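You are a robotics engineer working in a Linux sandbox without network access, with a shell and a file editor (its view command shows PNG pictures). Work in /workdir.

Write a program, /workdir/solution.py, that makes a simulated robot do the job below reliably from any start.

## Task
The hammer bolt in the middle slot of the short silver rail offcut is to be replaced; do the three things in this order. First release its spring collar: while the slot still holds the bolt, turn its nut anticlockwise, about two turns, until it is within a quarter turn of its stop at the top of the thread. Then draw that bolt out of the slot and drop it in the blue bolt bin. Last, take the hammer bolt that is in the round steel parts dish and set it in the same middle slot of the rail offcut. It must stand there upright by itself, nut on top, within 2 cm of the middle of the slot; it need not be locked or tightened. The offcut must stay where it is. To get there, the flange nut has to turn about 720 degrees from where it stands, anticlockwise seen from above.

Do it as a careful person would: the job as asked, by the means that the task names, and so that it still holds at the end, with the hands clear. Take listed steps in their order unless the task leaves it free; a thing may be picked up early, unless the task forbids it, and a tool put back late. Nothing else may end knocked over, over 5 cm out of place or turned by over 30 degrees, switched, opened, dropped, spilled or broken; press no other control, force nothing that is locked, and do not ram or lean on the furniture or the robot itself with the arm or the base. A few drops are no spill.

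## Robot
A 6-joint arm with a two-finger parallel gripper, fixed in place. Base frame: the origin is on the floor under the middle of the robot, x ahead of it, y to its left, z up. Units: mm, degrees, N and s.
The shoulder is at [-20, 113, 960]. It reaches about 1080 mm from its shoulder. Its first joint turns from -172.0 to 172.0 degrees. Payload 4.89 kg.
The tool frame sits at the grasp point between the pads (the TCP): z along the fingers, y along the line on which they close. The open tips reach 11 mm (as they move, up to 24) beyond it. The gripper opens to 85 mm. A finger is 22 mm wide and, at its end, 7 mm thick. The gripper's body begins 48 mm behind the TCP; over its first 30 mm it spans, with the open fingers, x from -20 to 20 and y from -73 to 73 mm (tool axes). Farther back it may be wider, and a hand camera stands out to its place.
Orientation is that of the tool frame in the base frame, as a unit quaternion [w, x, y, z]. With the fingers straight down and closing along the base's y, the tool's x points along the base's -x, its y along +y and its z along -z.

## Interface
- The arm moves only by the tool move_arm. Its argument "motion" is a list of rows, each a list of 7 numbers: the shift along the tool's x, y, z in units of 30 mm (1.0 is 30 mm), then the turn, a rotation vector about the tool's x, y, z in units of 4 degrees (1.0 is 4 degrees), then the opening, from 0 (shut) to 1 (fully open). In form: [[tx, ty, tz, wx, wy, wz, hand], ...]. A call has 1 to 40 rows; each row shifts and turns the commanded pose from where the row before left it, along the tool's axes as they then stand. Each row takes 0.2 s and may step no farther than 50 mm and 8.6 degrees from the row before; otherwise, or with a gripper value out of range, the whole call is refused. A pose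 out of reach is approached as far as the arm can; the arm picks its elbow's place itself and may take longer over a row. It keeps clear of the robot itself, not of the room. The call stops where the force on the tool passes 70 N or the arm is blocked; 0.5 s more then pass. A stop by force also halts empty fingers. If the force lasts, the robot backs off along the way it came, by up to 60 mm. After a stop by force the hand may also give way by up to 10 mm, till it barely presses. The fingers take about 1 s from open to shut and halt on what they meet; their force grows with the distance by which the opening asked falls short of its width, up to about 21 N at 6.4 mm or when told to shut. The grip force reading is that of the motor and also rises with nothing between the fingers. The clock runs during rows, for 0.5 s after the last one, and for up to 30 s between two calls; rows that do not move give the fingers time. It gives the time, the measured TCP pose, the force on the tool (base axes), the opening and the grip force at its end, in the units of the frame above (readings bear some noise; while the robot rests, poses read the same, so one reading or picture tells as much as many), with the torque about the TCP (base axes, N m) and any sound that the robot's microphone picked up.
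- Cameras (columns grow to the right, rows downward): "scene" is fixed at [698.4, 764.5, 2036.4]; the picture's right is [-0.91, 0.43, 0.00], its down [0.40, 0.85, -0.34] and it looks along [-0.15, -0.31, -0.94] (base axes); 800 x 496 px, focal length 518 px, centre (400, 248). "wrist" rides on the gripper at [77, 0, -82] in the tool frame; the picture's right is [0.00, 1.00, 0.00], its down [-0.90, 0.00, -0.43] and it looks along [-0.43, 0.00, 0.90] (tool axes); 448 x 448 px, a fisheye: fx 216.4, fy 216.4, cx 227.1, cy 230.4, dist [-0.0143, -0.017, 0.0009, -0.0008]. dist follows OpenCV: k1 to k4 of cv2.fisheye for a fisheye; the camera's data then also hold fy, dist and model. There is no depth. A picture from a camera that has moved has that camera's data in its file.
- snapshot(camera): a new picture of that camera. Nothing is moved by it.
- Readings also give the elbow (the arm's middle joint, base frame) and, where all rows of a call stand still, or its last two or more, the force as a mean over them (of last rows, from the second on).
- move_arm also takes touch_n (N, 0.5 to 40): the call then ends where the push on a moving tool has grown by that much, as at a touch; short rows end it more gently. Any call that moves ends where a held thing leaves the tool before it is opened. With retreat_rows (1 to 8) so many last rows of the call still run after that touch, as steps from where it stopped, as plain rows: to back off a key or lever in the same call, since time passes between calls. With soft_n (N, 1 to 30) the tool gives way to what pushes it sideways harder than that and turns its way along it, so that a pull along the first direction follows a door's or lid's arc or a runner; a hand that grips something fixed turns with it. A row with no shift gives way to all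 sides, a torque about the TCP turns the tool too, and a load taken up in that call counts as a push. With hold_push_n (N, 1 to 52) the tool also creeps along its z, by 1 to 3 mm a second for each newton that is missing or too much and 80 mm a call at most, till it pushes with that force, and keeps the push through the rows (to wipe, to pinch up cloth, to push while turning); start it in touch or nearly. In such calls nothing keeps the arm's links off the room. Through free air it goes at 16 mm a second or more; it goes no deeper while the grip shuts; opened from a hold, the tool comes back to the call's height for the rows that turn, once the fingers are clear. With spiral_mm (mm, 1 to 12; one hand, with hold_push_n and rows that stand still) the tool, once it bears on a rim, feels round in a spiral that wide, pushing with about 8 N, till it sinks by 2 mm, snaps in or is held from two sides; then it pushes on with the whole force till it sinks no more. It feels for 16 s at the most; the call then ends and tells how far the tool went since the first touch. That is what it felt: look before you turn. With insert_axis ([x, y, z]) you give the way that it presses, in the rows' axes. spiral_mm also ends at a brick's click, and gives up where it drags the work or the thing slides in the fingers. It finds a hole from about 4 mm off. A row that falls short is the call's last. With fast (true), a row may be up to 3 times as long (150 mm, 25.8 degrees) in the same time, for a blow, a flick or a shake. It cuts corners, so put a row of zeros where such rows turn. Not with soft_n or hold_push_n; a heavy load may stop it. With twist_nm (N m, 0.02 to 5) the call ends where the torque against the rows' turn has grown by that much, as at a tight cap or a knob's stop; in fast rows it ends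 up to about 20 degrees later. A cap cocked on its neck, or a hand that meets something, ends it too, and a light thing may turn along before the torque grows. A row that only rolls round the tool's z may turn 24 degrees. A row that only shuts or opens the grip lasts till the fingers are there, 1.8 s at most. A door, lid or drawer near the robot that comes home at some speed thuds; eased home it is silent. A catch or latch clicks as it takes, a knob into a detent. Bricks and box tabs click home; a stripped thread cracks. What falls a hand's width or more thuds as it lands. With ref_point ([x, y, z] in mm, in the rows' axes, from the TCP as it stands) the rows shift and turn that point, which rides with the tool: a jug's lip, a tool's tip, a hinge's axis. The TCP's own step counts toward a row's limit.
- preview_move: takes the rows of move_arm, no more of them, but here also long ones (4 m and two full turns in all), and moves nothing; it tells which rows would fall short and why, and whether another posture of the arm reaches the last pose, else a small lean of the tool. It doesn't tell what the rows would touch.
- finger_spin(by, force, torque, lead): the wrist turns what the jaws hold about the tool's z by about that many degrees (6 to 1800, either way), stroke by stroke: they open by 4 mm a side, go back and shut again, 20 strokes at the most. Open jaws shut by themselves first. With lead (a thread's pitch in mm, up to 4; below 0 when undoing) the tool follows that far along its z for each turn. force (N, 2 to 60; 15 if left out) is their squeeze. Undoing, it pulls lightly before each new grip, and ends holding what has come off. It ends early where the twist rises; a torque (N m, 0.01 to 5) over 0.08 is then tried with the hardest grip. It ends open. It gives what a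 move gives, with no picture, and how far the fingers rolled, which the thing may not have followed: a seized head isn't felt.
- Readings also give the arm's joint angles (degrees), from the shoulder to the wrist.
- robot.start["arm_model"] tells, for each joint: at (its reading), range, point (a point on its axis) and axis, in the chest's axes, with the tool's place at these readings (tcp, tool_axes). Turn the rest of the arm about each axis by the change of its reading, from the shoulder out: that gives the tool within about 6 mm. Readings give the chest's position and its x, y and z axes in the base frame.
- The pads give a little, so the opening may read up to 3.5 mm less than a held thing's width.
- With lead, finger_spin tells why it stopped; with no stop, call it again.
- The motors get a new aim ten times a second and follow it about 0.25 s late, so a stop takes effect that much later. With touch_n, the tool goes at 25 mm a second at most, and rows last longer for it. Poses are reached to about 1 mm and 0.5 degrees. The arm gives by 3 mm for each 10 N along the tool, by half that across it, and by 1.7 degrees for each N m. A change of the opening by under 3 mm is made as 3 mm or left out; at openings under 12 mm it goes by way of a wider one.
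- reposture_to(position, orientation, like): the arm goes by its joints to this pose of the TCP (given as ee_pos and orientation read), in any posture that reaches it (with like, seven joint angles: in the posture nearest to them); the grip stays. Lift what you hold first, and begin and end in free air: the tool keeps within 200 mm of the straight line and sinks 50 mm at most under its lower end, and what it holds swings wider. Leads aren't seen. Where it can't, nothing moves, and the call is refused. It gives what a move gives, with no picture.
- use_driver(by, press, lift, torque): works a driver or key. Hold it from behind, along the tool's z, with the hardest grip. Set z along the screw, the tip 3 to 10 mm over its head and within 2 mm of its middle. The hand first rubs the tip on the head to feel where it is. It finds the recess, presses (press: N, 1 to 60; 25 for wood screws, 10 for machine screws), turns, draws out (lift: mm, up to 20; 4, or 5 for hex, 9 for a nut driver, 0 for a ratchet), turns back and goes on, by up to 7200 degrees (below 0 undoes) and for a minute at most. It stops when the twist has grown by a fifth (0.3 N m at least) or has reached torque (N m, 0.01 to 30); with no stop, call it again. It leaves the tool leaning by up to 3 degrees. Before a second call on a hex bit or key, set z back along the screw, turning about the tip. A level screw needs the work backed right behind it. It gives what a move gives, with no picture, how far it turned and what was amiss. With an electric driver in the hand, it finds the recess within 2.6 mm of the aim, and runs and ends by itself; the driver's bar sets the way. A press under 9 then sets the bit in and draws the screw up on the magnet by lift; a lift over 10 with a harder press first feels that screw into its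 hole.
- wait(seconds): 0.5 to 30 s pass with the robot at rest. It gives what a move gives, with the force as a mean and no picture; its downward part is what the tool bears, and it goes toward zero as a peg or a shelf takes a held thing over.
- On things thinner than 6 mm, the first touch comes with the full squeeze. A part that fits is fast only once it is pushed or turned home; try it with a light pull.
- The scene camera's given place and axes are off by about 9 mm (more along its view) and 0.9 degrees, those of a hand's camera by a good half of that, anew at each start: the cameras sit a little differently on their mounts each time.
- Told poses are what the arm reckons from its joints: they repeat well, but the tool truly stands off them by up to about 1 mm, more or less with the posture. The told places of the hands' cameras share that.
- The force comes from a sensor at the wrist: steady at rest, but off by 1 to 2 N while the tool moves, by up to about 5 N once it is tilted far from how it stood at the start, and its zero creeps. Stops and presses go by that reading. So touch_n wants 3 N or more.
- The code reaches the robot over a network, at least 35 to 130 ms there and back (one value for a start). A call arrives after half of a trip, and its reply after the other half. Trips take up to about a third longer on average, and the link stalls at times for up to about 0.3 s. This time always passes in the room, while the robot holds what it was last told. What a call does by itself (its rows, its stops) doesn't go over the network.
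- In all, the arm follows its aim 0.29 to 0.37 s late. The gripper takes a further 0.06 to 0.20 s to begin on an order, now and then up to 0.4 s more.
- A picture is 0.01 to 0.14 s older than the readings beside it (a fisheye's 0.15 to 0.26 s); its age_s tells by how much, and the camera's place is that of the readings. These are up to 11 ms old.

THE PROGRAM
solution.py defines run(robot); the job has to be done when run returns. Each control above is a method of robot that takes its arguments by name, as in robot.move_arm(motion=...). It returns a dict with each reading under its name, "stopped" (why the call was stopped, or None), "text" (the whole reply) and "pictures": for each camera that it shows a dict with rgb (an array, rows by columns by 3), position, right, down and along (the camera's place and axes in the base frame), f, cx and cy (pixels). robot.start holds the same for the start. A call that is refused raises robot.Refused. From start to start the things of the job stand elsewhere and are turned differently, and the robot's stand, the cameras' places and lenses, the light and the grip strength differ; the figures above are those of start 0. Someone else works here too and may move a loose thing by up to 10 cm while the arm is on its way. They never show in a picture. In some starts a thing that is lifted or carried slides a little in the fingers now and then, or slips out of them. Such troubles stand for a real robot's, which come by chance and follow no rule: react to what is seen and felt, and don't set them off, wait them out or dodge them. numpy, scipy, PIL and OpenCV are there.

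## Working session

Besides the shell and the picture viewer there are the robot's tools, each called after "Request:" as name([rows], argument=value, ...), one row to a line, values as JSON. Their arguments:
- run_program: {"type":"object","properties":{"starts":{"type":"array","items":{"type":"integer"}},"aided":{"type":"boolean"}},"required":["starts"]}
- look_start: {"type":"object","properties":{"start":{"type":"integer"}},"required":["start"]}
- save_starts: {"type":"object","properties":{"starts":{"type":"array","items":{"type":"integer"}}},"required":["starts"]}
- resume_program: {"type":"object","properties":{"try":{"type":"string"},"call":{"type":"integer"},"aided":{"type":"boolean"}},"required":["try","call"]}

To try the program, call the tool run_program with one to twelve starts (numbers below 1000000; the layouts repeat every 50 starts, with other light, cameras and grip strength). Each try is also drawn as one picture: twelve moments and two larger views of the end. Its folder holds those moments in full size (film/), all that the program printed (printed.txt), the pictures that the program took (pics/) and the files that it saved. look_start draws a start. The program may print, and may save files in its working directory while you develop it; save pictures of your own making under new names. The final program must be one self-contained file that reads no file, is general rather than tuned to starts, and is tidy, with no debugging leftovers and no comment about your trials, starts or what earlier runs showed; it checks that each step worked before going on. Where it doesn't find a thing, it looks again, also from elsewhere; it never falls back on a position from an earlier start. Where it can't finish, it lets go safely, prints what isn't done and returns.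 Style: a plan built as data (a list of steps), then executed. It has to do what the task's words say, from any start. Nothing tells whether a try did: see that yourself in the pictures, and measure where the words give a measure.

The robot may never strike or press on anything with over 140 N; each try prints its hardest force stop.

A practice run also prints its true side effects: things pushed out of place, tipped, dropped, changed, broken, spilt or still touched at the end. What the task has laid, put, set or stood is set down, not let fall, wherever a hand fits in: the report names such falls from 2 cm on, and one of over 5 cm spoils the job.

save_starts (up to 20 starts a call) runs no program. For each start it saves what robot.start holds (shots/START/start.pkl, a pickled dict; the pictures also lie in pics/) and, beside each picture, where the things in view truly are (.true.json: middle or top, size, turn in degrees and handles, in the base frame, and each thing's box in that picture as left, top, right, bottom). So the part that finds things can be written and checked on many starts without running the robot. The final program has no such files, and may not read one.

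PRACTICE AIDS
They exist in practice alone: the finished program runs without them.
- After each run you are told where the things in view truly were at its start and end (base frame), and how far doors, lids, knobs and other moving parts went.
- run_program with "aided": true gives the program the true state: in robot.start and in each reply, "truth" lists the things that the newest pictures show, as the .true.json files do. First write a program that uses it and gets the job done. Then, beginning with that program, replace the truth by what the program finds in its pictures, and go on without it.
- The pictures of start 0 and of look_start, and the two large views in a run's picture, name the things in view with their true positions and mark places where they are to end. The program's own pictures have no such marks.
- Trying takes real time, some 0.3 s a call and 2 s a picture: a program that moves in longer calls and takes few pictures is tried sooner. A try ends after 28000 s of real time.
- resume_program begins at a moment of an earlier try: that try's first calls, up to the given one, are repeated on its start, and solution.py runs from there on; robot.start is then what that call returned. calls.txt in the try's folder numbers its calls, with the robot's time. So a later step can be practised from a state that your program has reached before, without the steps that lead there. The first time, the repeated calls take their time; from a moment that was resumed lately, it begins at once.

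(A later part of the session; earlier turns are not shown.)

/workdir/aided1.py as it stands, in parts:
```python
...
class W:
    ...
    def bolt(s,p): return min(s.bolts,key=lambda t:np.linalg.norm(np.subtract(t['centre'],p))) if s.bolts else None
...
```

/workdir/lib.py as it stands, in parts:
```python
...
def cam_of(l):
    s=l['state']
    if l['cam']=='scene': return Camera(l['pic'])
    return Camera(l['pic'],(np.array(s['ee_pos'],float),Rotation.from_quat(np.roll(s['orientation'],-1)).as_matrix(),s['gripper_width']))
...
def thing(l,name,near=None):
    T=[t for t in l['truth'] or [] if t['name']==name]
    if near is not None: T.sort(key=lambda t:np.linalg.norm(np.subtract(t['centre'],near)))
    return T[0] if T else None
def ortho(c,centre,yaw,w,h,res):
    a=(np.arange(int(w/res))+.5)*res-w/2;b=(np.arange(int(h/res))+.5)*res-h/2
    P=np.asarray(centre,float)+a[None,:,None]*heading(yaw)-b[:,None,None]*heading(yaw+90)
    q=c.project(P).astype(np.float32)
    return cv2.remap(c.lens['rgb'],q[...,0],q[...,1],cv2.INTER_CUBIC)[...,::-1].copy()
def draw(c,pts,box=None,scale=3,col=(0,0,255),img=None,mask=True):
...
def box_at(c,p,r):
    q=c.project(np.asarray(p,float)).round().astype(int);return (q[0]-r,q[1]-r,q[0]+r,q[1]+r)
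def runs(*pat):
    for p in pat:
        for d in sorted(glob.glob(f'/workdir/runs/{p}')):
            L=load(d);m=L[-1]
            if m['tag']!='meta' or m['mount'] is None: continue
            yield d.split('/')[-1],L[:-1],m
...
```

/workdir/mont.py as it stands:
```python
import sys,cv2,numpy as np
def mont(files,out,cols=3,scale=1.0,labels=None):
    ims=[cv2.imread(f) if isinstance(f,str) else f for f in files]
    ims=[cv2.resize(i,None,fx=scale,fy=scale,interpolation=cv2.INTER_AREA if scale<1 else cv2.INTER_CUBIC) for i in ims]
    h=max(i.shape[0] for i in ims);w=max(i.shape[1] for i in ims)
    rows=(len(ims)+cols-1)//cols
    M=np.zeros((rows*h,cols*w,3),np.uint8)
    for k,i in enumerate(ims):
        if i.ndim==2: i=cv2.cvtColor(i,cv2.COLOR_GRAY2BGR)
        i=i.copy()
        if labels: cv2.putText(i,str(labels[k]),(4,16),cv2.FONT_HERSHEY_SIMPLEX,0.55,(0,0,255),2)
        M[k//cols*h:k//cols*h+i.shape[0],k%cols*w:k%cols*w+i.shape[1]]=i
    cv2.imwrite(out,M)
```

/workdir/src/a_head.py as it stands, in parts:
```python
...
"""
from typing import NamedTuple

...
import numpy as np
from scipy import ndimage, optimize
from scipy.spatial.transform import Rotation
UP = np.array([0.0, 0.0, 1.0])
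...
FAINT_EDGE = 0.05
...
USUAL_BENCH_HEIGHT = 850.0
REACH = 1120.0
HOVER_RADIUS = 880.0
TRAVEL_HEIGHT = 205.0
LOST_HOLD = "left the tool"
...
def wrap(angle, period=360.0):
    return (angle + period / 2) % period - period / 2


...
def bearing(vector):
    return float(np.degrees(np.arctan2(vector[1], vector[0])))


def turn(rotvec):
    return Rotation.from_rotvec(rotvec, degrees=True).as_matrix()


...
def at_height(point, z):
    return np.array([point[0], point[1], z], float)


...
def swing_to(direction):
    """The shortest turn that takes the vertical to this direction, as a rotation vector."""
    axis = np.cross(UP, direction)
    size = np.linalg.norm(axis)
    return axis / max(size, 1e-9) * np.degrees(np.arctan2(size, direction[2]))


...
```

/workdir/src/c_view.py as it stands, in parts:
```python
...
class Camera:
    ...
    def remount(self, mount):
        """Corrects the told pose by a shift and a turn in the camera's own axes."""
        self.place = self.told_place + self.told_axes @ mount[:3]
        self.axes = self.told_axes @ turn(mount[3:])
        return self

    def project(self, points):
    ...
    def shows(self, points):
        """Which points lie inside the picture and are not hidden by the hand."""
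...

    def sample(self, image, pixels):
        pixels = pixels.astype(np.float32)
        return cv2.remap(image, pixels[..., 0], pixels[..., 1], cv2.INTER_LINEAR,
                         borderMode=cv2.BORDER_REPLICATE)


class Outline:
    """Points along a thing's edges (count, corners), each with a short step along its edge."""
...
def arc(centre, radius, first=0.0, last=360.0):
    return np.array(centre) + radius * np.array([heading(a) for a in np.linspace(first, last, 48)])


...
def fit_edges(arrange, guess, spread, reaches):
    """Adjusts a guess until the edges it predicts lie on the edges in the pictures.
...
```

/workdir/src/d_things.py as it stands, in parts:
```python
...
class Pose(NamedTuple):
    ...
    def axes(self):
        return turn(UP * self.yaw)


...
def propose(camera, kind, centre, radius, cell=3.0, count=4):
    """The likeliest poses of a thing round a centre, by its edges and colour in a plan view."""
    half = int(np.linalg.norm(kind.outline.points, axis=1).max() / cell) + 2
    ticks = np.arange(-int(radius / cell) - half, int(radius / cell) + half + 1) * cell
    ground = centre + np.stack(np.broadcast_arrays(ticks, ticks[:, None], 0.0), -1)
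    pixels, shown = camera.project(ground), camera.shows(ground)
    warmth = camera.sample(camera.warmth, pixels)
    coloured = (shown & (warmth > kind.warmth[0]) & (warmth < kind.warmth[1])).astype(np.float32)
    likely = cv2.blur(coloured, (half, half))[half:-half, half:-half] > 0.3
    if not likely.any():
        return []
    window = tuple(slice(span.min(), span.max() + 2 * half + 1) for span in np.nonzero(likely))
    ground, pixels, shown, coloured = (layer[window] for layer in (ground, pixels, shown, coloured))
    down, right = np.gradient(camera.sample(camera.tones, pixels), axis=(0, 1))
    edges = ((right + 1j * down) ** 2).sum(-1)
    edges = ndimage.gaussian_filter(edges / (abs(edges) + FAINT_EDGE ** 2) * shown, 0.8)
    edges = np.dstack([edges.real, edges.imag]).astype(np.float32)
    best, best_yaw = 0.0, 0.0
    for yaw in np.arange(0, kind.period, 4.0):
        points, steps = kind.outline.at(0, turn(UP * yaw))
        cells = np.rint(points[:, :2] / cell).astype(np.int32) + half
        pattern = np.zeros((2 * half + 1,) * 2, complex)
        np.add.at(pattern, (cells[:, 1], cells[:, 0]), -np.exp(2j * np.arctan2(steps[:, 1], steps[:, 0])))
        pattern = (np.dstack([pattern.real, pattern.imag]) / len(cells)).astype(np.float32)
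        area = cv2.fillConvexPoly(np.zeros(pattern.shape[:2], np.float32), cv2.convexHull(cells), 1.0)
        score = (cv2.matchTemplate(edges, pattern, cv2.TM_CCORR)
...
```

View /workdir/v/m.png

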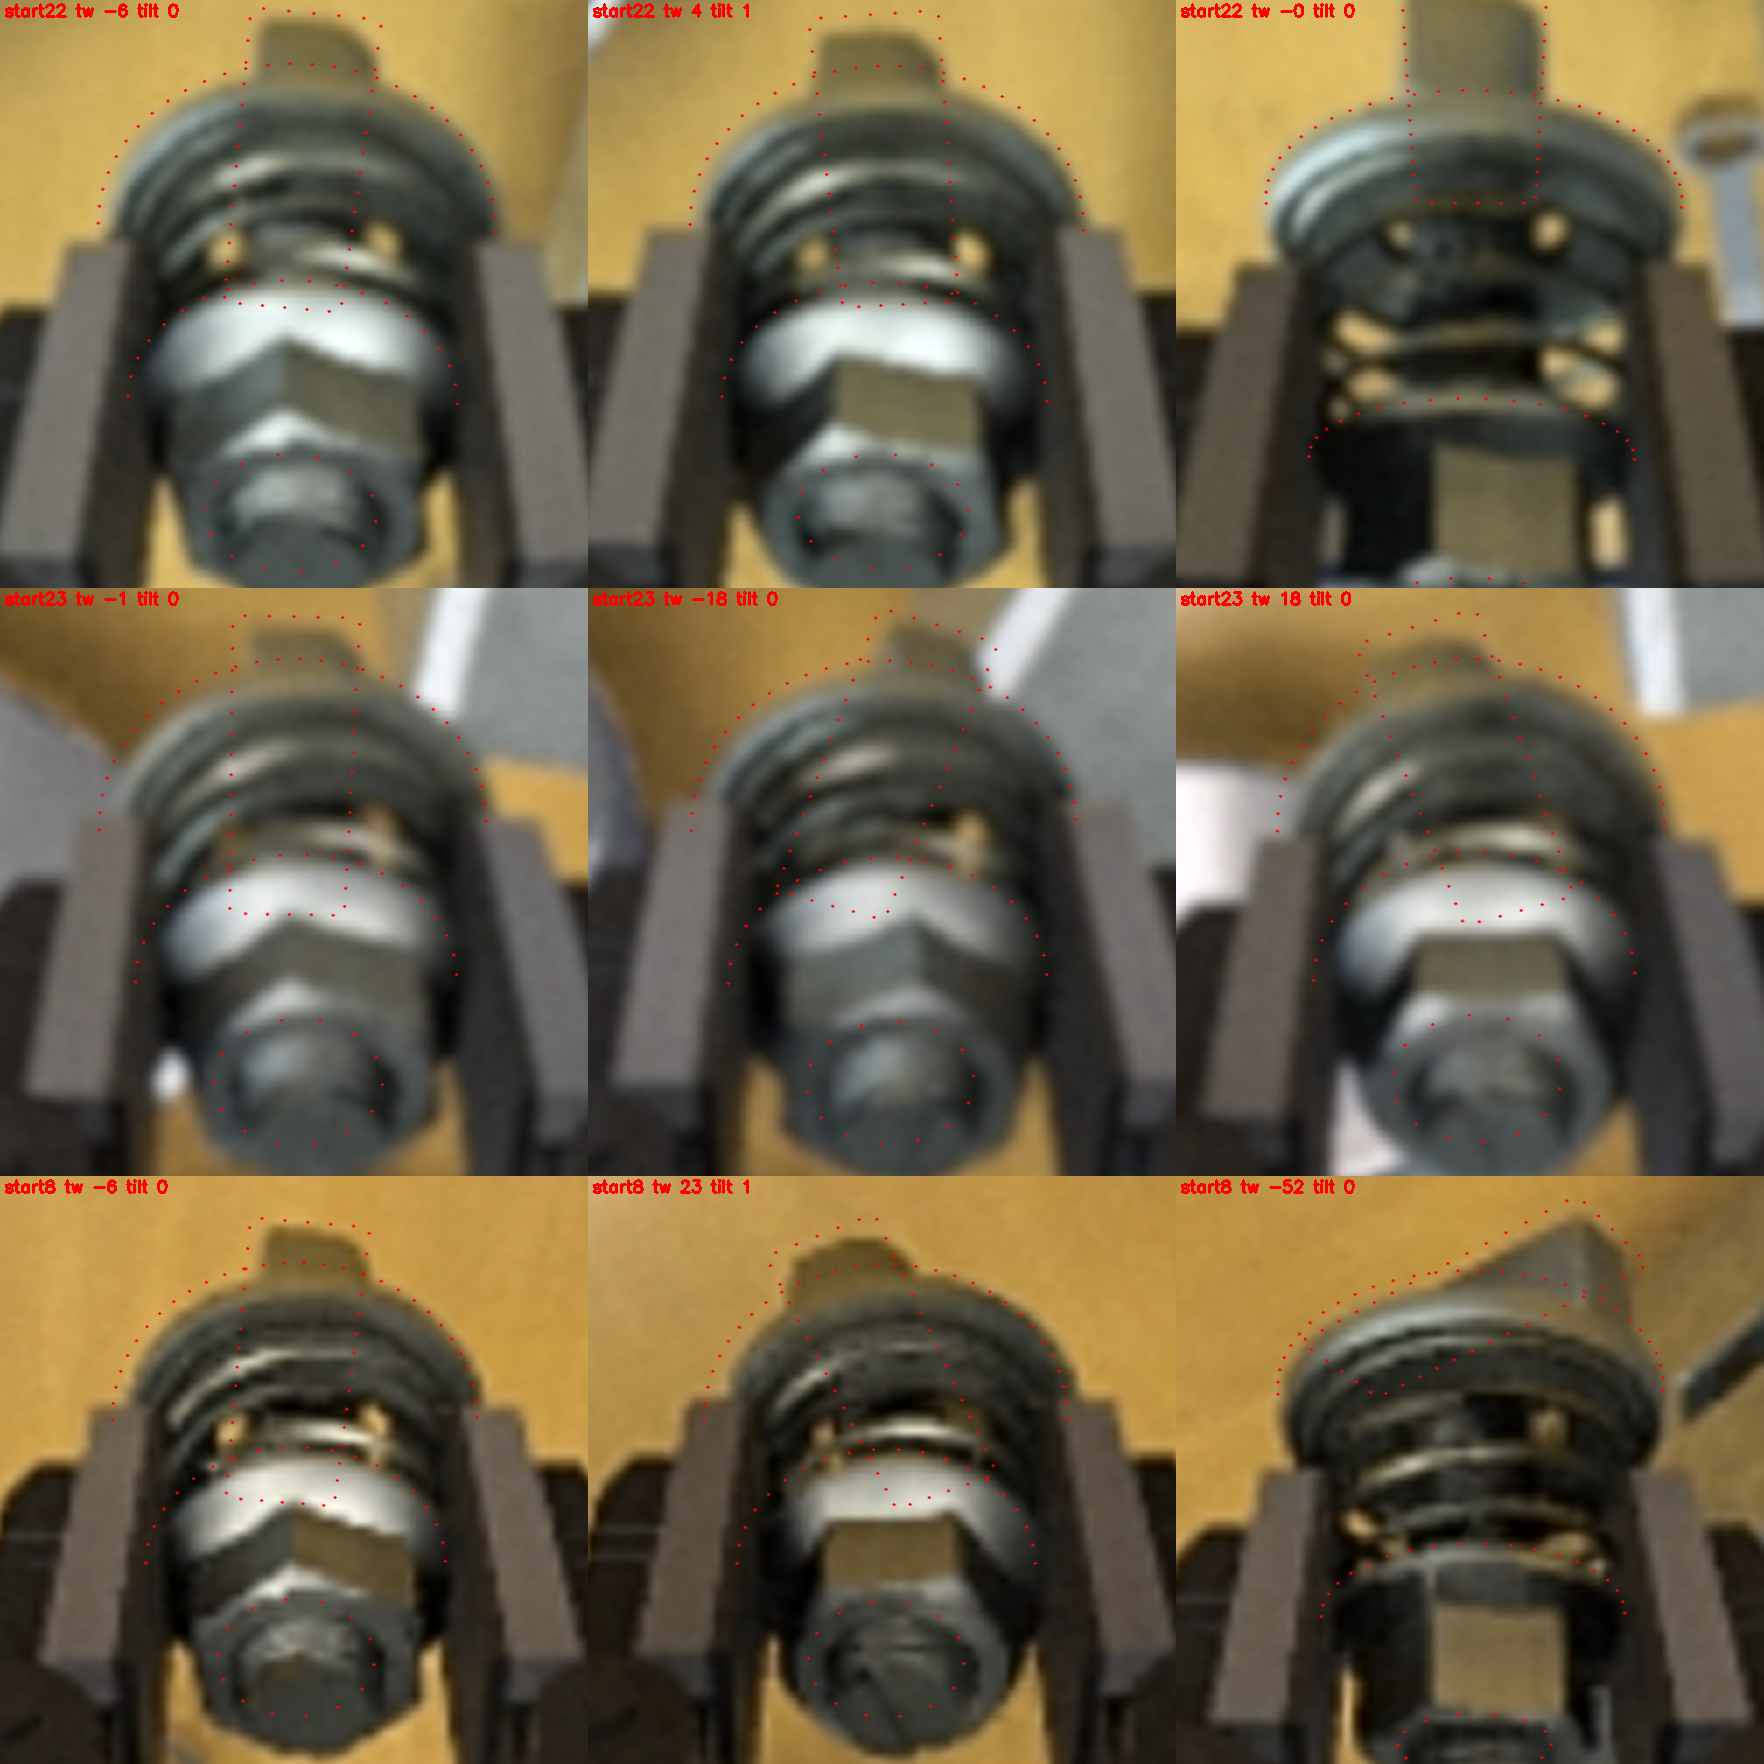

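```bash
cd /workdir && cat > src/e_bolt.py <<'EOF'


# ---------------------------------------------------------------- the hammer bolt

def rings(*profile):
    return np.vstack([arc((0, 0, z), radius)[1:] for radius, z in profile])


def hammer_head(length, width, corner, height):
    """A block with two opposite corners rounded off."""
    end = np.vstack([arc((length / 2 - corner, width / 2 - corner, 0), corner, 0, 90)[::4],
                     [length / 2, -width / 2, 0]])
    return np.vstack([sign * end + UP * z for sign in (1, -1) for z in (0, height)])


# Convex parts from the foot up, each with the spacing of its contour's points (None: it only hides).
BOLT_PARTS = [(hammer_head(33, 11.5, 5, 8), 0.7), (rings((17.4, 12), (17.4, 14)), 1.5),
              (rings((16, 15), (12.3, 33)), None), (rings((12.8, 34.5), (12.8, 35.5)), 1.5),
              (rings((9.6, 38), (9.6, 45.5)), 3.0), (rings((5.7, 46), (5.7, 51.5)), 3.0)]
HEAD, WASHER, SPRING, FLANGE, HEXAGON, STUD = range(6)


def bolt_contour(eye):
    """The edges of a bolt seen from a point in its own axes: points, steps and the part of each."""
    sight = turn(swing_to((UP * 26 - eye) / np.linalg.norm(UP * 26 - eye)))

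    def flat(points):
        rays = (points - eye) @ sight
        return rays[:, :2] / rays[:, 2:] * np.linalg.norm(eye)

    edges, in_front = [], []
    for label in sorted(range(len(BOLT_PARTS)), key=lambda k: abs(BOLT_PARTS[k][0][:, 2].mean() - eye[2])):
        corners, spacing = BOLT_PARTS[label]
        hull = ConvexHull(flat(corners))
        if spacing:
            contour = Outline((int(hull.area / spacing), corners[np.r_[hull.vertices, hull.vertices[0]]]))
            clear = np.ones(len(contour.points), bool)
            for sides in in_front:
                clear &= (flat(contour.points) @ sides[:, :2].T + sides[:, 2]).max(1) > 0.7
            edges.append((contour.points[clear], contour.steps[clear], np.full(clear.sum(), label)))
        in_front.append(hull.equations)
    return [np.concatenate(column) for column in zip(*edges)]
EOF
sed -i 's/^from scipy import ndimage, optimize$/from scipy import ndimage\nfrom scipy.spatial import ConvexHull/' src/a_head.py
cat > t13.py <<'EOF'
from lib import *
import lib
D=[]
for name,L,m in runs('013_*','014_*'):
    t=thing([l for l in L if l['tag']=='cal'][-1],'rail offcut');off=m['seen']['rail offcut'][0]-at_height(t['centre'],950)
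    for l in L:
        if l['tag'] in('held_mid','held_rail'):
            c=cam_of(l).remount(m['mount']);b=thing(l,'hammer bolt',l['state']['ee_pos'])
            if b['tilt']<=1: D.append((c,np.array(b['centre'])-UP*26+off,b['yaw'],name))
def parts(v):
    return [(hammer_head(v[0],v[1],v[2],8), 0.7), (rings((v[3], v[4]), (v[3], 14.5)), 1.5),
              (rings((16, 15), (12.3, 33)), None), (rings((v[5], v[6]), (v[5], 35.9)), 1.5),
              (rings((v[7], 38), (v[7], 45.5)), 3.0), (rings((5.7, 46), (5.7, 51.5)), 3.0)]
def ev(v,show=False):
    lib.BOLT_PARTS[:]=parts(v);S=[];E=[];ims=[]
    for c,p,yaw,name in D:
        R0=turn(UP*yaw);P,T,lab=bolt_contour((c.place-p)@R0)
        def arr(x):
            R=turn(x[3:])@R0;return [(c,(P-UP*35)@R.T+p+UP*35+x[:3],T@R.T)]
        x,(sup,)=fit_edges(arr,np.zeros(6),[.5,.5,.5,.5,.5,3],(3,2,1.5))
        S.append([np.nanmean(sup[lab==k]) if np.isfinite(sup[lab==k]).any() else np.nan for k in(0,1,3,4)]);E.append(np.r_[x[:3]@c.hand[1],x[5]])
        if show: ims.append(draw(c,arr(x)[0][1],box_at(c,p+UP*20,42),4.2))
    if show: mont(ims[:20],'v/m.png',5)
    return np.nanmean(S,0),np.mean(E,0),np.std(E,0)
v=np.array([33,11.5,5,17.4,12,12.8,34.5,9.6]);st=[.5,.4,1,.25,.5,.25,.5,.3]
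best=ev(v);print(len(D),best)
for it in range(3):
    for k in range(8):
        for sg in(1,-1):
            w=v.copy();w[k]+=sg*st[k];e=ev(w)
            if e[0].sum()>best[0].sum()+1e-3: best,v=e,w;break
    print(v,*[x.round(2) for x in best],flush=True)
ev(v,True)
EOF
time python t13.py
```

```text
44 (array([0.56115547, 0.64802981, 0.71241749, 0.56817498]), array([-0.15453117,  0.2536203 , -0.08287005,  0.56509157]), array([0.22888777, 0.19582213, 0.13087148, 0.84329547]))
[32.5  11.1   4.   17.65 12.   12.8  34.5   9.3 ] [0.62 0.66 0.72 0.61] [-0.19  0.27 -0.09  0.46] [0.25 0.22 0.14 0.85]
[32.5  10.7   3.   17.65 12.   12.55 34.5   9.  ] [0.65 0.66 0.73 0.61] [-0.17  0.3  -0.08  0.33] [0.28 0.24 0.15 0.85]
[32.5  10.3   2.   17.65 12.   12.55 34.5   9.  ] [0.67 0.66 0.73 0.62] [-0.17  0.31 -0.08  0.21] [0.28 0.23 0.15 0.9 ]
real	1m5.306s
user	1m5.026s
sys	0m0.564s
```

View /workdir/v/m.png

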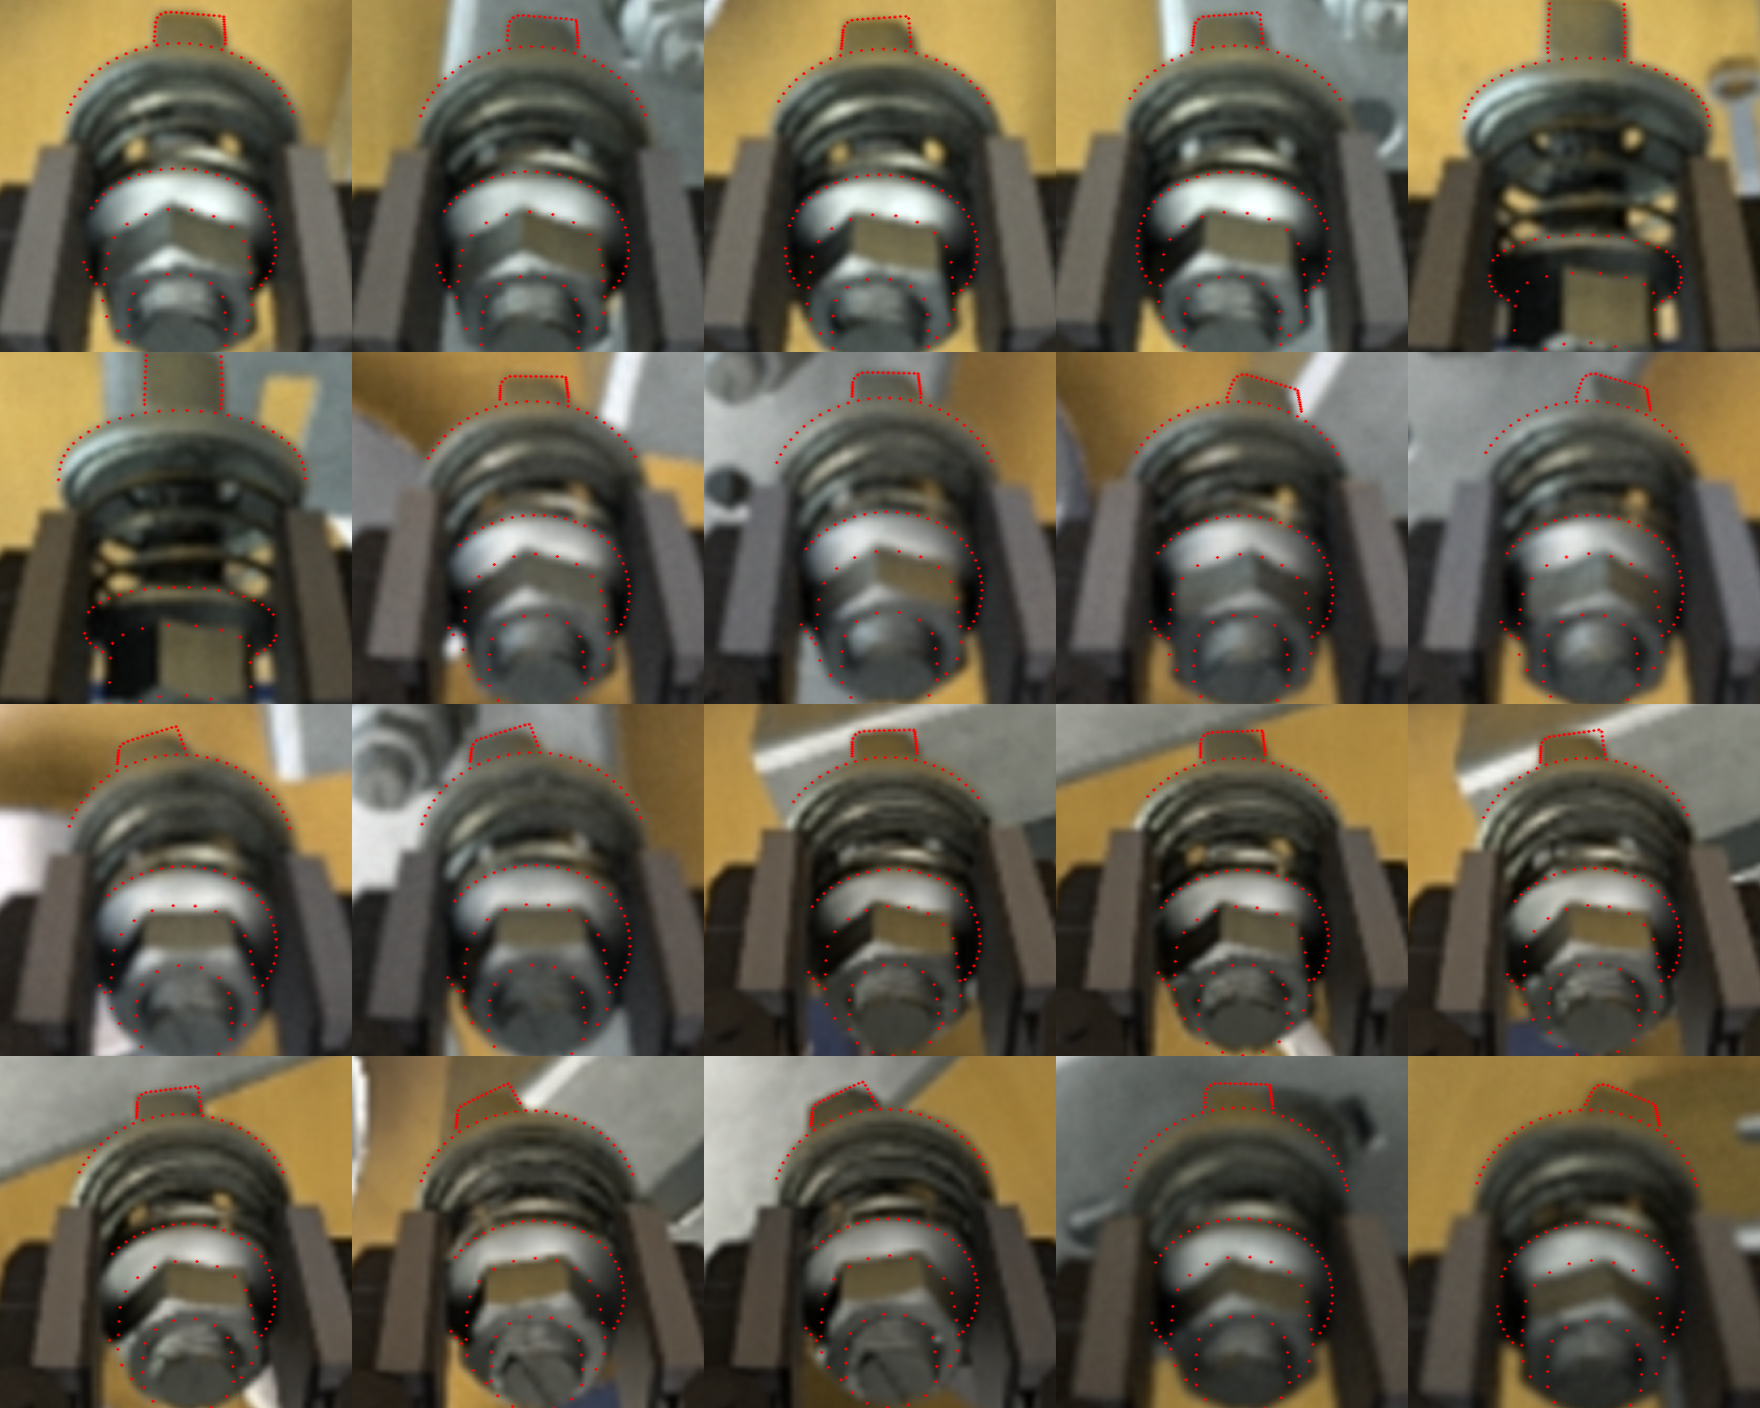

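```bash
cd /workdir && python - <<'EOF'
s=open('src/e_bolt.py').read()
s=s.replace('''    end = np.vstack([arc((length / 2 - corner, width / 2 - corner, 0), corner, 0, 90)[::4],
                     [length / 2, -width / 2, 0]])''','''    end = np.vstack([arc((length / 2 - corner, corner - width / 2, 0), corner, -90, 0), [length / 2, width / 2, 0]])''')
open('src/e_bolt.py','w').write(s)
EOF
sed -i 's/v=np.array(\[33,11.5,5,17.4,12,12.8,34.5,9.6\])/v=np.array([33,11.2,5,17.6,12,12.6,34.5,9.4])/; s/st=\[.5,.4,1,.25,.5,.25,.5,.3\]/st=[.4,.3,.7,.2,.5,.2,.5,.3]/' t13.py; python t13.py
```

```text
44 (array([0.76025588, 0.67349904, 0.73483701, 0.61867003]), array([-0.2382148 ,  0.37687952, -0.10574436, -0.74456159]), array([0.26470192, 0.23800175, 0.1463299 , 1.04228348]))
[32.6 10.9  5.7 17.6 12.  12.6 34.5  9.1] [0.81 0.68 0.74 0.62] [-0.18  0.4  -0.09 -0.91] [0.28 0.22 0.15 1.08]
[32.6 10.9  5.7 17.6 12.  12.6 34.5  9.1] [0.81 0.68 0.74 0.62] [-0.18  0.4  -0.09 -0.91] [0.28 0.22 0.15 1.08]
[32.6 10.9  5.7 17.6 12.  12.6 34.5  9.1] [0.81 0.68 0.74 0.62] [-0.18  0.4  -0.09 -0.91] [0.28 0.22 0.15 1.08]
```

```bash
cd /workdir && python - <<'EOF'
s=open('src/e_bolt.py').read()
s=s.replace("hammer_head(33, 11.5, 5, 8)","hammer_head(32.6, 11, 5.4, 8)").replace("(17.4, 12), (17.4, 14)","(17.6, 12), (17.6, 14.5)").replace("(12.8, 34.5), (12.8, 35.5)","(12.6, 34.5), (12.6, 36)").replace("(9.6, 38), (9.6, 45.5)","(9.3, 38), (9.3, 45.5)")
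open('src/e_bolt.py','w').write(s)
EOF
cat > t14.py <<'EOF'
from lib import *
for name,L,m in runs('013_*','014_*'):
    o=[]
    for l in L:
        if l['tag'] in('held_mid','held_rail'):
            c=cam_of(l).remount(m['mount']);b=thing(l,'hammer bolt',l['state']['ee_pos']);tp,ta,w=c.hand
            p=np.array(b['centre'])-UP*26;R0=turn(UP*b['yaw']);P,T,lab=bolt_contour((c.place-p)@R0);k=lab<=FLANGE;P,T=P[k],T[k]
            def arr(x):
                R=turn(x[3:])@R0;return [(c,(P-UP*35)@R.T+p+UP*35+x[:3],T@R.T)]
            x,(sup,)=fit_edges(arr,np.zeros(6),[2,2,2,2,2,8],(4,3,2,1.5))
            fl=(p+UP*35+x[:3]-tp)@ta;ft=(p+UP*35+x[:3]-35*turn(x[3:])[:,2]-tp)@ta
            o.append(f"[{fl[1]:.1f} {ft[1]:.1f} tr{((p-tp)@ta)[1]:.1f} z{x[2]:.1f} tw{x[5]:.1f}]")
    print(name[4:],*o)
EOF
python t14.py
```

```text
start22 [-0.4 -0.3 tr-0.4 z-0.4 tw-0.3] [-0.5 -0.6 tr-0.0 z0.3 tw-1.1] [-0.3 0.0 tr0.2 z0.1 tw-0.9] [-0.1 0.3 tr0.4 z-0.3 tw-0.2] [-0.1 -0.1 tr0.3 z-0.8 tw-0.2] [0.1 0.1 tr0.1 z-1.0 tw0.1]
start23 [-0.6 -0.5 tr-0.4 z0.3 tw-2.3] [-0.1 -0.1 tr0.2 z-0.7 tw-1.7] [-0.1 -0.3 tr-0.1 z-0.3 tw-2.3] [0.1 0.2 tr-0.3 z-0.6 tw-2.7] [-0.6 -1.1 tr-0.2 z0.4 tw-0.1] [0.4 0.6 tr0.2 z-0.2 tw1.0]
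start24 [0.1 0.4 tr-0.3 z-0.4 tw-1.7] [-0.1 0.0 tr-0.0 z-0.1 tw-3.6] [0.0 -0.3 tr0.2 z0.1 tw-1.3] [-0.2 -0.5 tr-0.3 z0.4 tw-1.3] [0.3 -0.4 tr0.8 z0.1 tw-0.2] [0.1 -0.4 tr0.0 z-0.2 tw-1.0]
start25 [0.3 0.5 tr0.2 z-1.0 tw-2.0] [0.6 0.7 tr-0.4 z-0.4 tw2.0] [0.7 0.8 tr-0.0 z-0.5 tw0.8] [0.7 0.4 tr-0.2 z-0.3 tw-0.4] [0.3 0.1 tr-0.1 z0.0 tw-1.2] [0.7 0.1 tr-0.2 z-0.5 tw-0.3]
start29 [-0.1 0.1 tr0.3 z-0.4 tw-0.9] [-0.5 -0.3 tr-0.2 z0.2 tw-1.6] [0.0 -0.1 tr-0.2 z0.2 tw-0.6] [-0.1 -0.1 tr-0.5 z0.0 tw-2.3] [0.2 0.8 tr0.1 z-0.3 tw-0.1] [0.4 0.4 tr0.1 z-0.1 tw-1.5]
start55 [-0.1 -0.4 tr0.5 z0.4 tw0.3] [-0.1 -0.4 tr1.0 z0.2 tw-0.2] [-0.3 -0.2 tr0.4 z-0.1 tw-0.0] [-0.3 -0.4 tr0.1 z-0.0 tw-0.8] [0.3 -0.8 tr0.4 z0.3 tw-0.1] [0.3 -0.7 tr-0.0 z-0.4 tw-0.6]
start62 [0.3 0.2 tr0.6 z-0.0 tw-1.7] [0.1 0.2 tr0.1 z-0.2 tw-1.8] [-0.0 -0.4 tr0.7 z-0.1 tw-1.2] [0.1 -0.0 tr0.4 z-0.1 tw-1.9] [0.2 -0.2 tr0.4 z-1.1 tw2.2] [0.2 -0.6 tr0.5 z-0.4 tw3.5]
start8 [0.0 0.1 tr-0.4 z-0.1 tw-1.1] [0.2 0.5 tr-0.3 z0.1 tw-1.7] [0.8 0.8 tr-0.0 z-0.7 tw-3.1]
```

```bash
cd /workdir && python - <<'EOF'
s=open('src/c_view.py').read()
s=s.replace('''    def sample(self, image, pixels):
        pixels = pixels.astype(np.float32)
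        return cv2.remap(image, pixels[..., 0], pixels[..., 1], cv2.INTER_LINEAR,
                         borderMode=cv2.BORDER_REPLICATE)
''','''    @cached_property
    def edges(self):
        return edge_field(self.tones, 1.0)

    def agreement(self, points, steps):
        """For rows of edge points, how much the picture's edges run the same way (-1 to 1)."""
        pixels = self.project(points)
        along = (self.project(points + steps) - pixels) @ [1, 1j]
        expected = -along ** 2 / (abs(along) ** 2 + 1e-12)
        return (sample(self.edges, pixels) @ [1, -1j] * expected).real * self.shows(points)


def sample(image, pixels):
    pixels = pixels.astype(np.float32)
    return cv2.remap(image, pixels[..., 0], pixels[..., 1], cv2.INTER_LINEAR, borderMode=cv2.BORDER_REPLICATE)


def edge_field(tones, blur):
    """Each pixel's edge as a vector: twice its gradient's angle, and a length of up to 1."""
    down, right = np.gradient(tones, axis=(0, 1))
    field = ((right + 1j * down) ** 2).sum(-1)
    field /= abs(field) + FAINT_EDGE ** 2
    return cv2.GaussianBlur(np.dstack([field.real, field.imag]).astype(np.float32), (0, 0), blur)
''').replace("camera.sample(","sample(")
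open('src/c_view.py','w').write(s)
s=open('src/d_things.py').read()
i=s.index("    down, right = np.gradient");j=s.index("    best, best_yaw = 0.0")
s=s[:i]+"    edges = edge_field(sample(camera.tones, pixels), 0.8) * shown[..., None]\n"+s[j:]
s=s.replace("camera.sample(","sample(")
open('src/d_things.py','w').write(s)
s=open('src/a_head.py').read()
s=s.replace("from typing import","from functools import cached_property\nfrom typing import")
open('src/a_head.py','w').write(s)
s=open('src/e_bolt.py').read()
s=s.replace("hammer_head(32.6, 11, 5.4, 8)","hammer_head(32.6, 11, 5.4, 8) @ turn(UP * 0.9)")
s+='''

class Bolt(NamedTuple):
    """A bolt's pose: the middle of its nut's flange, and axes with x along the head and z up the stud."""
    flange: np.ndarray
    axes: np.ndarray

    @property
    def foot(self):
        return self.flange - FLANGE_HEIGHT * self.axes[:, 2]

    @property
    def tilt(self):
        return float(np.linalg.norm(swing_to(self.axes[:, 2])))

    def contour(self, camera):
        points, steps, parts = bolt_contour((camera.place - self.foot) @ self.axes)
        return points @ self.axes.T + self.foot, steps @ self.axes.T, parts


def grid(radius, spacing):
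    ticks = np.arange(-radius, radius + spacing / 2, spacing)
    return np.array([(x, y, 0.0) for x in ticks for y in ticks if np.hypot(x, y) <= radius])


def search_bolt(cameras, bolt, shifts):
    """The best of these shifts of a bolt, as (agreement with the pictures, shifted bolt)."""
    scores = 0.0
    for camera in cameras:
        points, steps, _ = bolt.contour(camera)
        scores = scores + camera.agreement(points + shifts[:, None], steps).mean(1) / len(cameras)
    return scores.max(), bolt._replace(flange=bolt.flange + shifts[np.argmax(scores)])


def fit_bolt(cameras, bolt, shift_spread, turn_spread, frame=np.eye(3)):
    """Fits a bolt's contour; the spreads say how far it may shift and turn in the frame's axes.

    Returns the bolt and, for each of its parts, the support of the points that are in view.
    """
    contours = [bolt.contour(camera) for camera in cameras]

    def arrange(values):
        spin = turn(frame @ values[3:]).T
        return [(camera, (points - bolt.flange) @ spin + bolt.flange + frame @ values[:3], steps @ spin)
                for camera, (points, steps, _) in zip(cameras, contours)]

    values, support = fit_edges(arrange, np.zeros(6), np.r_[shift_spread, turn_spread], (3, 2, 1.5))
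    support, parts = np.concatenate(support), np.concatenate([parts for _, _, parts in contours])
    return (Bolt(bolt.flange + frame @ values[:3], turn(frame @ values[3:]) @ bolt.axes),
            [support[(parts == part) & np.isfinite(support)] for part in range(len(BOLT_PARTS))])


def head_evidence(cameras, bolt, twists):
    """How well the pictures show the head with the bolt turned by each of these angles."""
    evidence = np.zeros(len(twists))
    for index, twist in enumerate(twists):
        for camera in cameras:
            points, steps, parts = bolt._replace(axes=bolt.axes @ turn(UP * twist)).contour(camera)
            if (parts == HEAD).any():
                evidence[index] += camera.agreement(points[None, parts == HEAD], steps[parts == HEAD]).sum()
    return evidence
'''
open('src/e_bolt.py','w').write(s)
s=open('src/a_head.py').read()
s=s.replace("REACH = 1120.0\n","REACH = 1120.0\nFLANGE_HEIGHT = 35.0\n")
open('src/a_head.py','w').write(s)
EOF
cat > t15.py <<'EOF'
from lib import *
for name,L,m in runs('013_*','014_*'):
    V=[l for l in L if l['tag'].startswith('stand')][:7];C=[cam_of(l).remount(m['mount']) for l in V]
    H=[l for l in L if l['tag']=='dish' and l['cam']=='wrist'][-1];ch=cam_of(H).remount(m['mount'])
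    b=thing(V[0],'hammer bolt',V[0]['state']['ee_pos']);d=m['seen']['parts dish'][0];tr=at_height(b['centre'],899)
    t0=time.time();q,B=search_bolt([ch],Bolt(at_height(d,m['bench']+49),np.eye(3)),grid(50,1.5))
    o=f"{name[4:]} hover {q:.2f} {(B.flange-tr)[:2].round(1)}"
    for sel in([2],[0,2,5],[1,3,4]):
        cs=[C[i] for i in sel];q,B2=search_bolt(cs,B,grid(6,1));B2,sup=fit_bolt(cs,B2,[1.5,1.5,1.5],[.3,.3,.01])
        tw=np.arange(0,180,4);ev=head_evidence(cs,B2,tw);k=np.argmax(ev);other=ev[abs(wrap(tw-tw[k],180))>20].max()
        B3,sup=fit_bolt(cs,B2._replace(axes=turn(UP*tw[k])),[1.5,1.5,1.5],[.3,.3,4])
        o+=f" | {q:.2f} {(B3.flange-tr).round(1)} yaw {wrap(bearing(B3.axes[:,0])-b['yaw'],180):.0f} ev {ev[k]:.0f}/{other:.0f} s{np.concatenate(sup[1:]).mean():.2f}"
    print(o,f'{time.time()-t0:.1f}s')
EOF
python t15.py
```

```text
start22 hover 0.42 [ 0.7 -0.7] | 0.39 [-0.2  0.1 -0.3] yaw 85 ev 6/5 s0.56 | 0.44 [-0.2 -0.5  0.1] yaw 1 ev 13/10 s0.62 | 0.47 [-0.3 -0.1 -0.3] yaw -1 ev 29/21 s0.67 2.7s
start23 hover 0.44 [ 0.1 -1.4] | 0.44 [-1.2 -0.3 -0.7] yaw -83 ev 5/5 s0.60 | 0.49 [-0.8 -0.4 -0.9] yaw -2 ev 16/12 s0.62 | 0.45 [-0.5 -0.4 -0.8] yaw -34 ev 22/20 s0.65 2.6s
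start24 hover 0.47 [ 0.7 -1.1] | 0.35 [-0.1  0.7  0.7] yaw 90 ev 6/5 s0.64 | 0.46 [-0.2 -0.   0.4] yaw -0 ev 18/9 s0.66 | 0.37 [ 0.1 -0.3  0.1] yaw 0 ev 29/17 s0.67 2.7s
start25 hover 0.45 [-47.7  11.1] | 0.28 [-49.3  16.8  -0.4] yaw 1 ev 1/1 s0.26 | 0.06 [-44.9   5.8  -1.8] yaw 35 ev 7/4 s0.20 | 0.13 [-49.    5.   -0.8] yaw 81 ev 18/11 s0.17 2.6s
start29 hover 0.48 [-1.1 -1.2] | 0.43 [-0.5  0.6  0.6] yaw -69 ev 7/6 s0.66 | 0.46 [-0.4  0.2 -0.3] yaw -6 ev 20/10 s0.68 | 0.45 [-0.4  0.1 -0.1] yaw -49 ev 28/26 s0.71 3.4s
start55 hover 0.47 [ 0.5 -2.1] | 0.32 [-0.  -0.5 -0.9] yaw -3 ev 5/2 s0.60 | 0.42 [-0.1 -1.1 -1.1] yaw -1 ev 16/10 s0.67 | 0.40 [-0.4 -1.  -0.7] yaw 2 ev 30/22 s0.72 3.0s
start62 hover 0.45 [-0.4 -1.1] | 0.31 [ 5.2  0.6 -0.5] yaw 77 ev 10/7 s0.48 | 0.41 [-0.9 -0.2 -0.3] yaw -1 ev 17/10 s0.60 | 0.42 [-0.7 -0.1 -0.5] yaw -1 ev 33/18 s0.67 3.2s
start8 hover 0.43 [ 1.2 -0.1] | 0.38 [-0.4 -0.1 -0.1] yaw 89 ev 6/5 s0.61 | 0.45 [-0.6 -0.   0.7] yaw 88 ev 14/12 s0.67 | 0.48 [-0.7  0.  -0.6] yaw -1 ev 26/18 s0.71 3.0s
```

```bash
cd /workdir && cat > t16.py <<'EOF'
from lib import *
ims=[]
for name,L,m in runs('013_*','014_*'):
    V=[l for l in L if l['tag'].startswith('stand')][:6];C=[cam_of(l).remount(m['mount']) for l in V]
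    b=thing(V[0],'hammer bolt',V[0]['state']['ee_pos']);B=Bolt(at_height(b['centre'],899),turn(UP*b['yaw']))
    q,B=search_bolt(C,B,grid(3,1));B,sup=fit_bolt(C,B,[1.5,1.5,1.5],[.3,.3,.01])
    O=[ortho(c,B.foot+UP*52,b['yaw'],20,20,0.125) for c in C];O=[cv2.normalize(o,None,0,255,cv2.NORM_MINMAX) for o in O]
    ims+=O+[np.mean(O,0).astype(np.uint8)]
    H=[l for l in L if l['tag']=='dish' and l['cam']=='wrist'][-1];ch=cam_of(H).remount(m['mount'])
    ims.append(draw(ch,B.contour(ch)[0],box_at(ch,B.flange,20),4))
mont(ims,'v/m.png',8)
EOF
python t16.py
```

```text
(no output)
```

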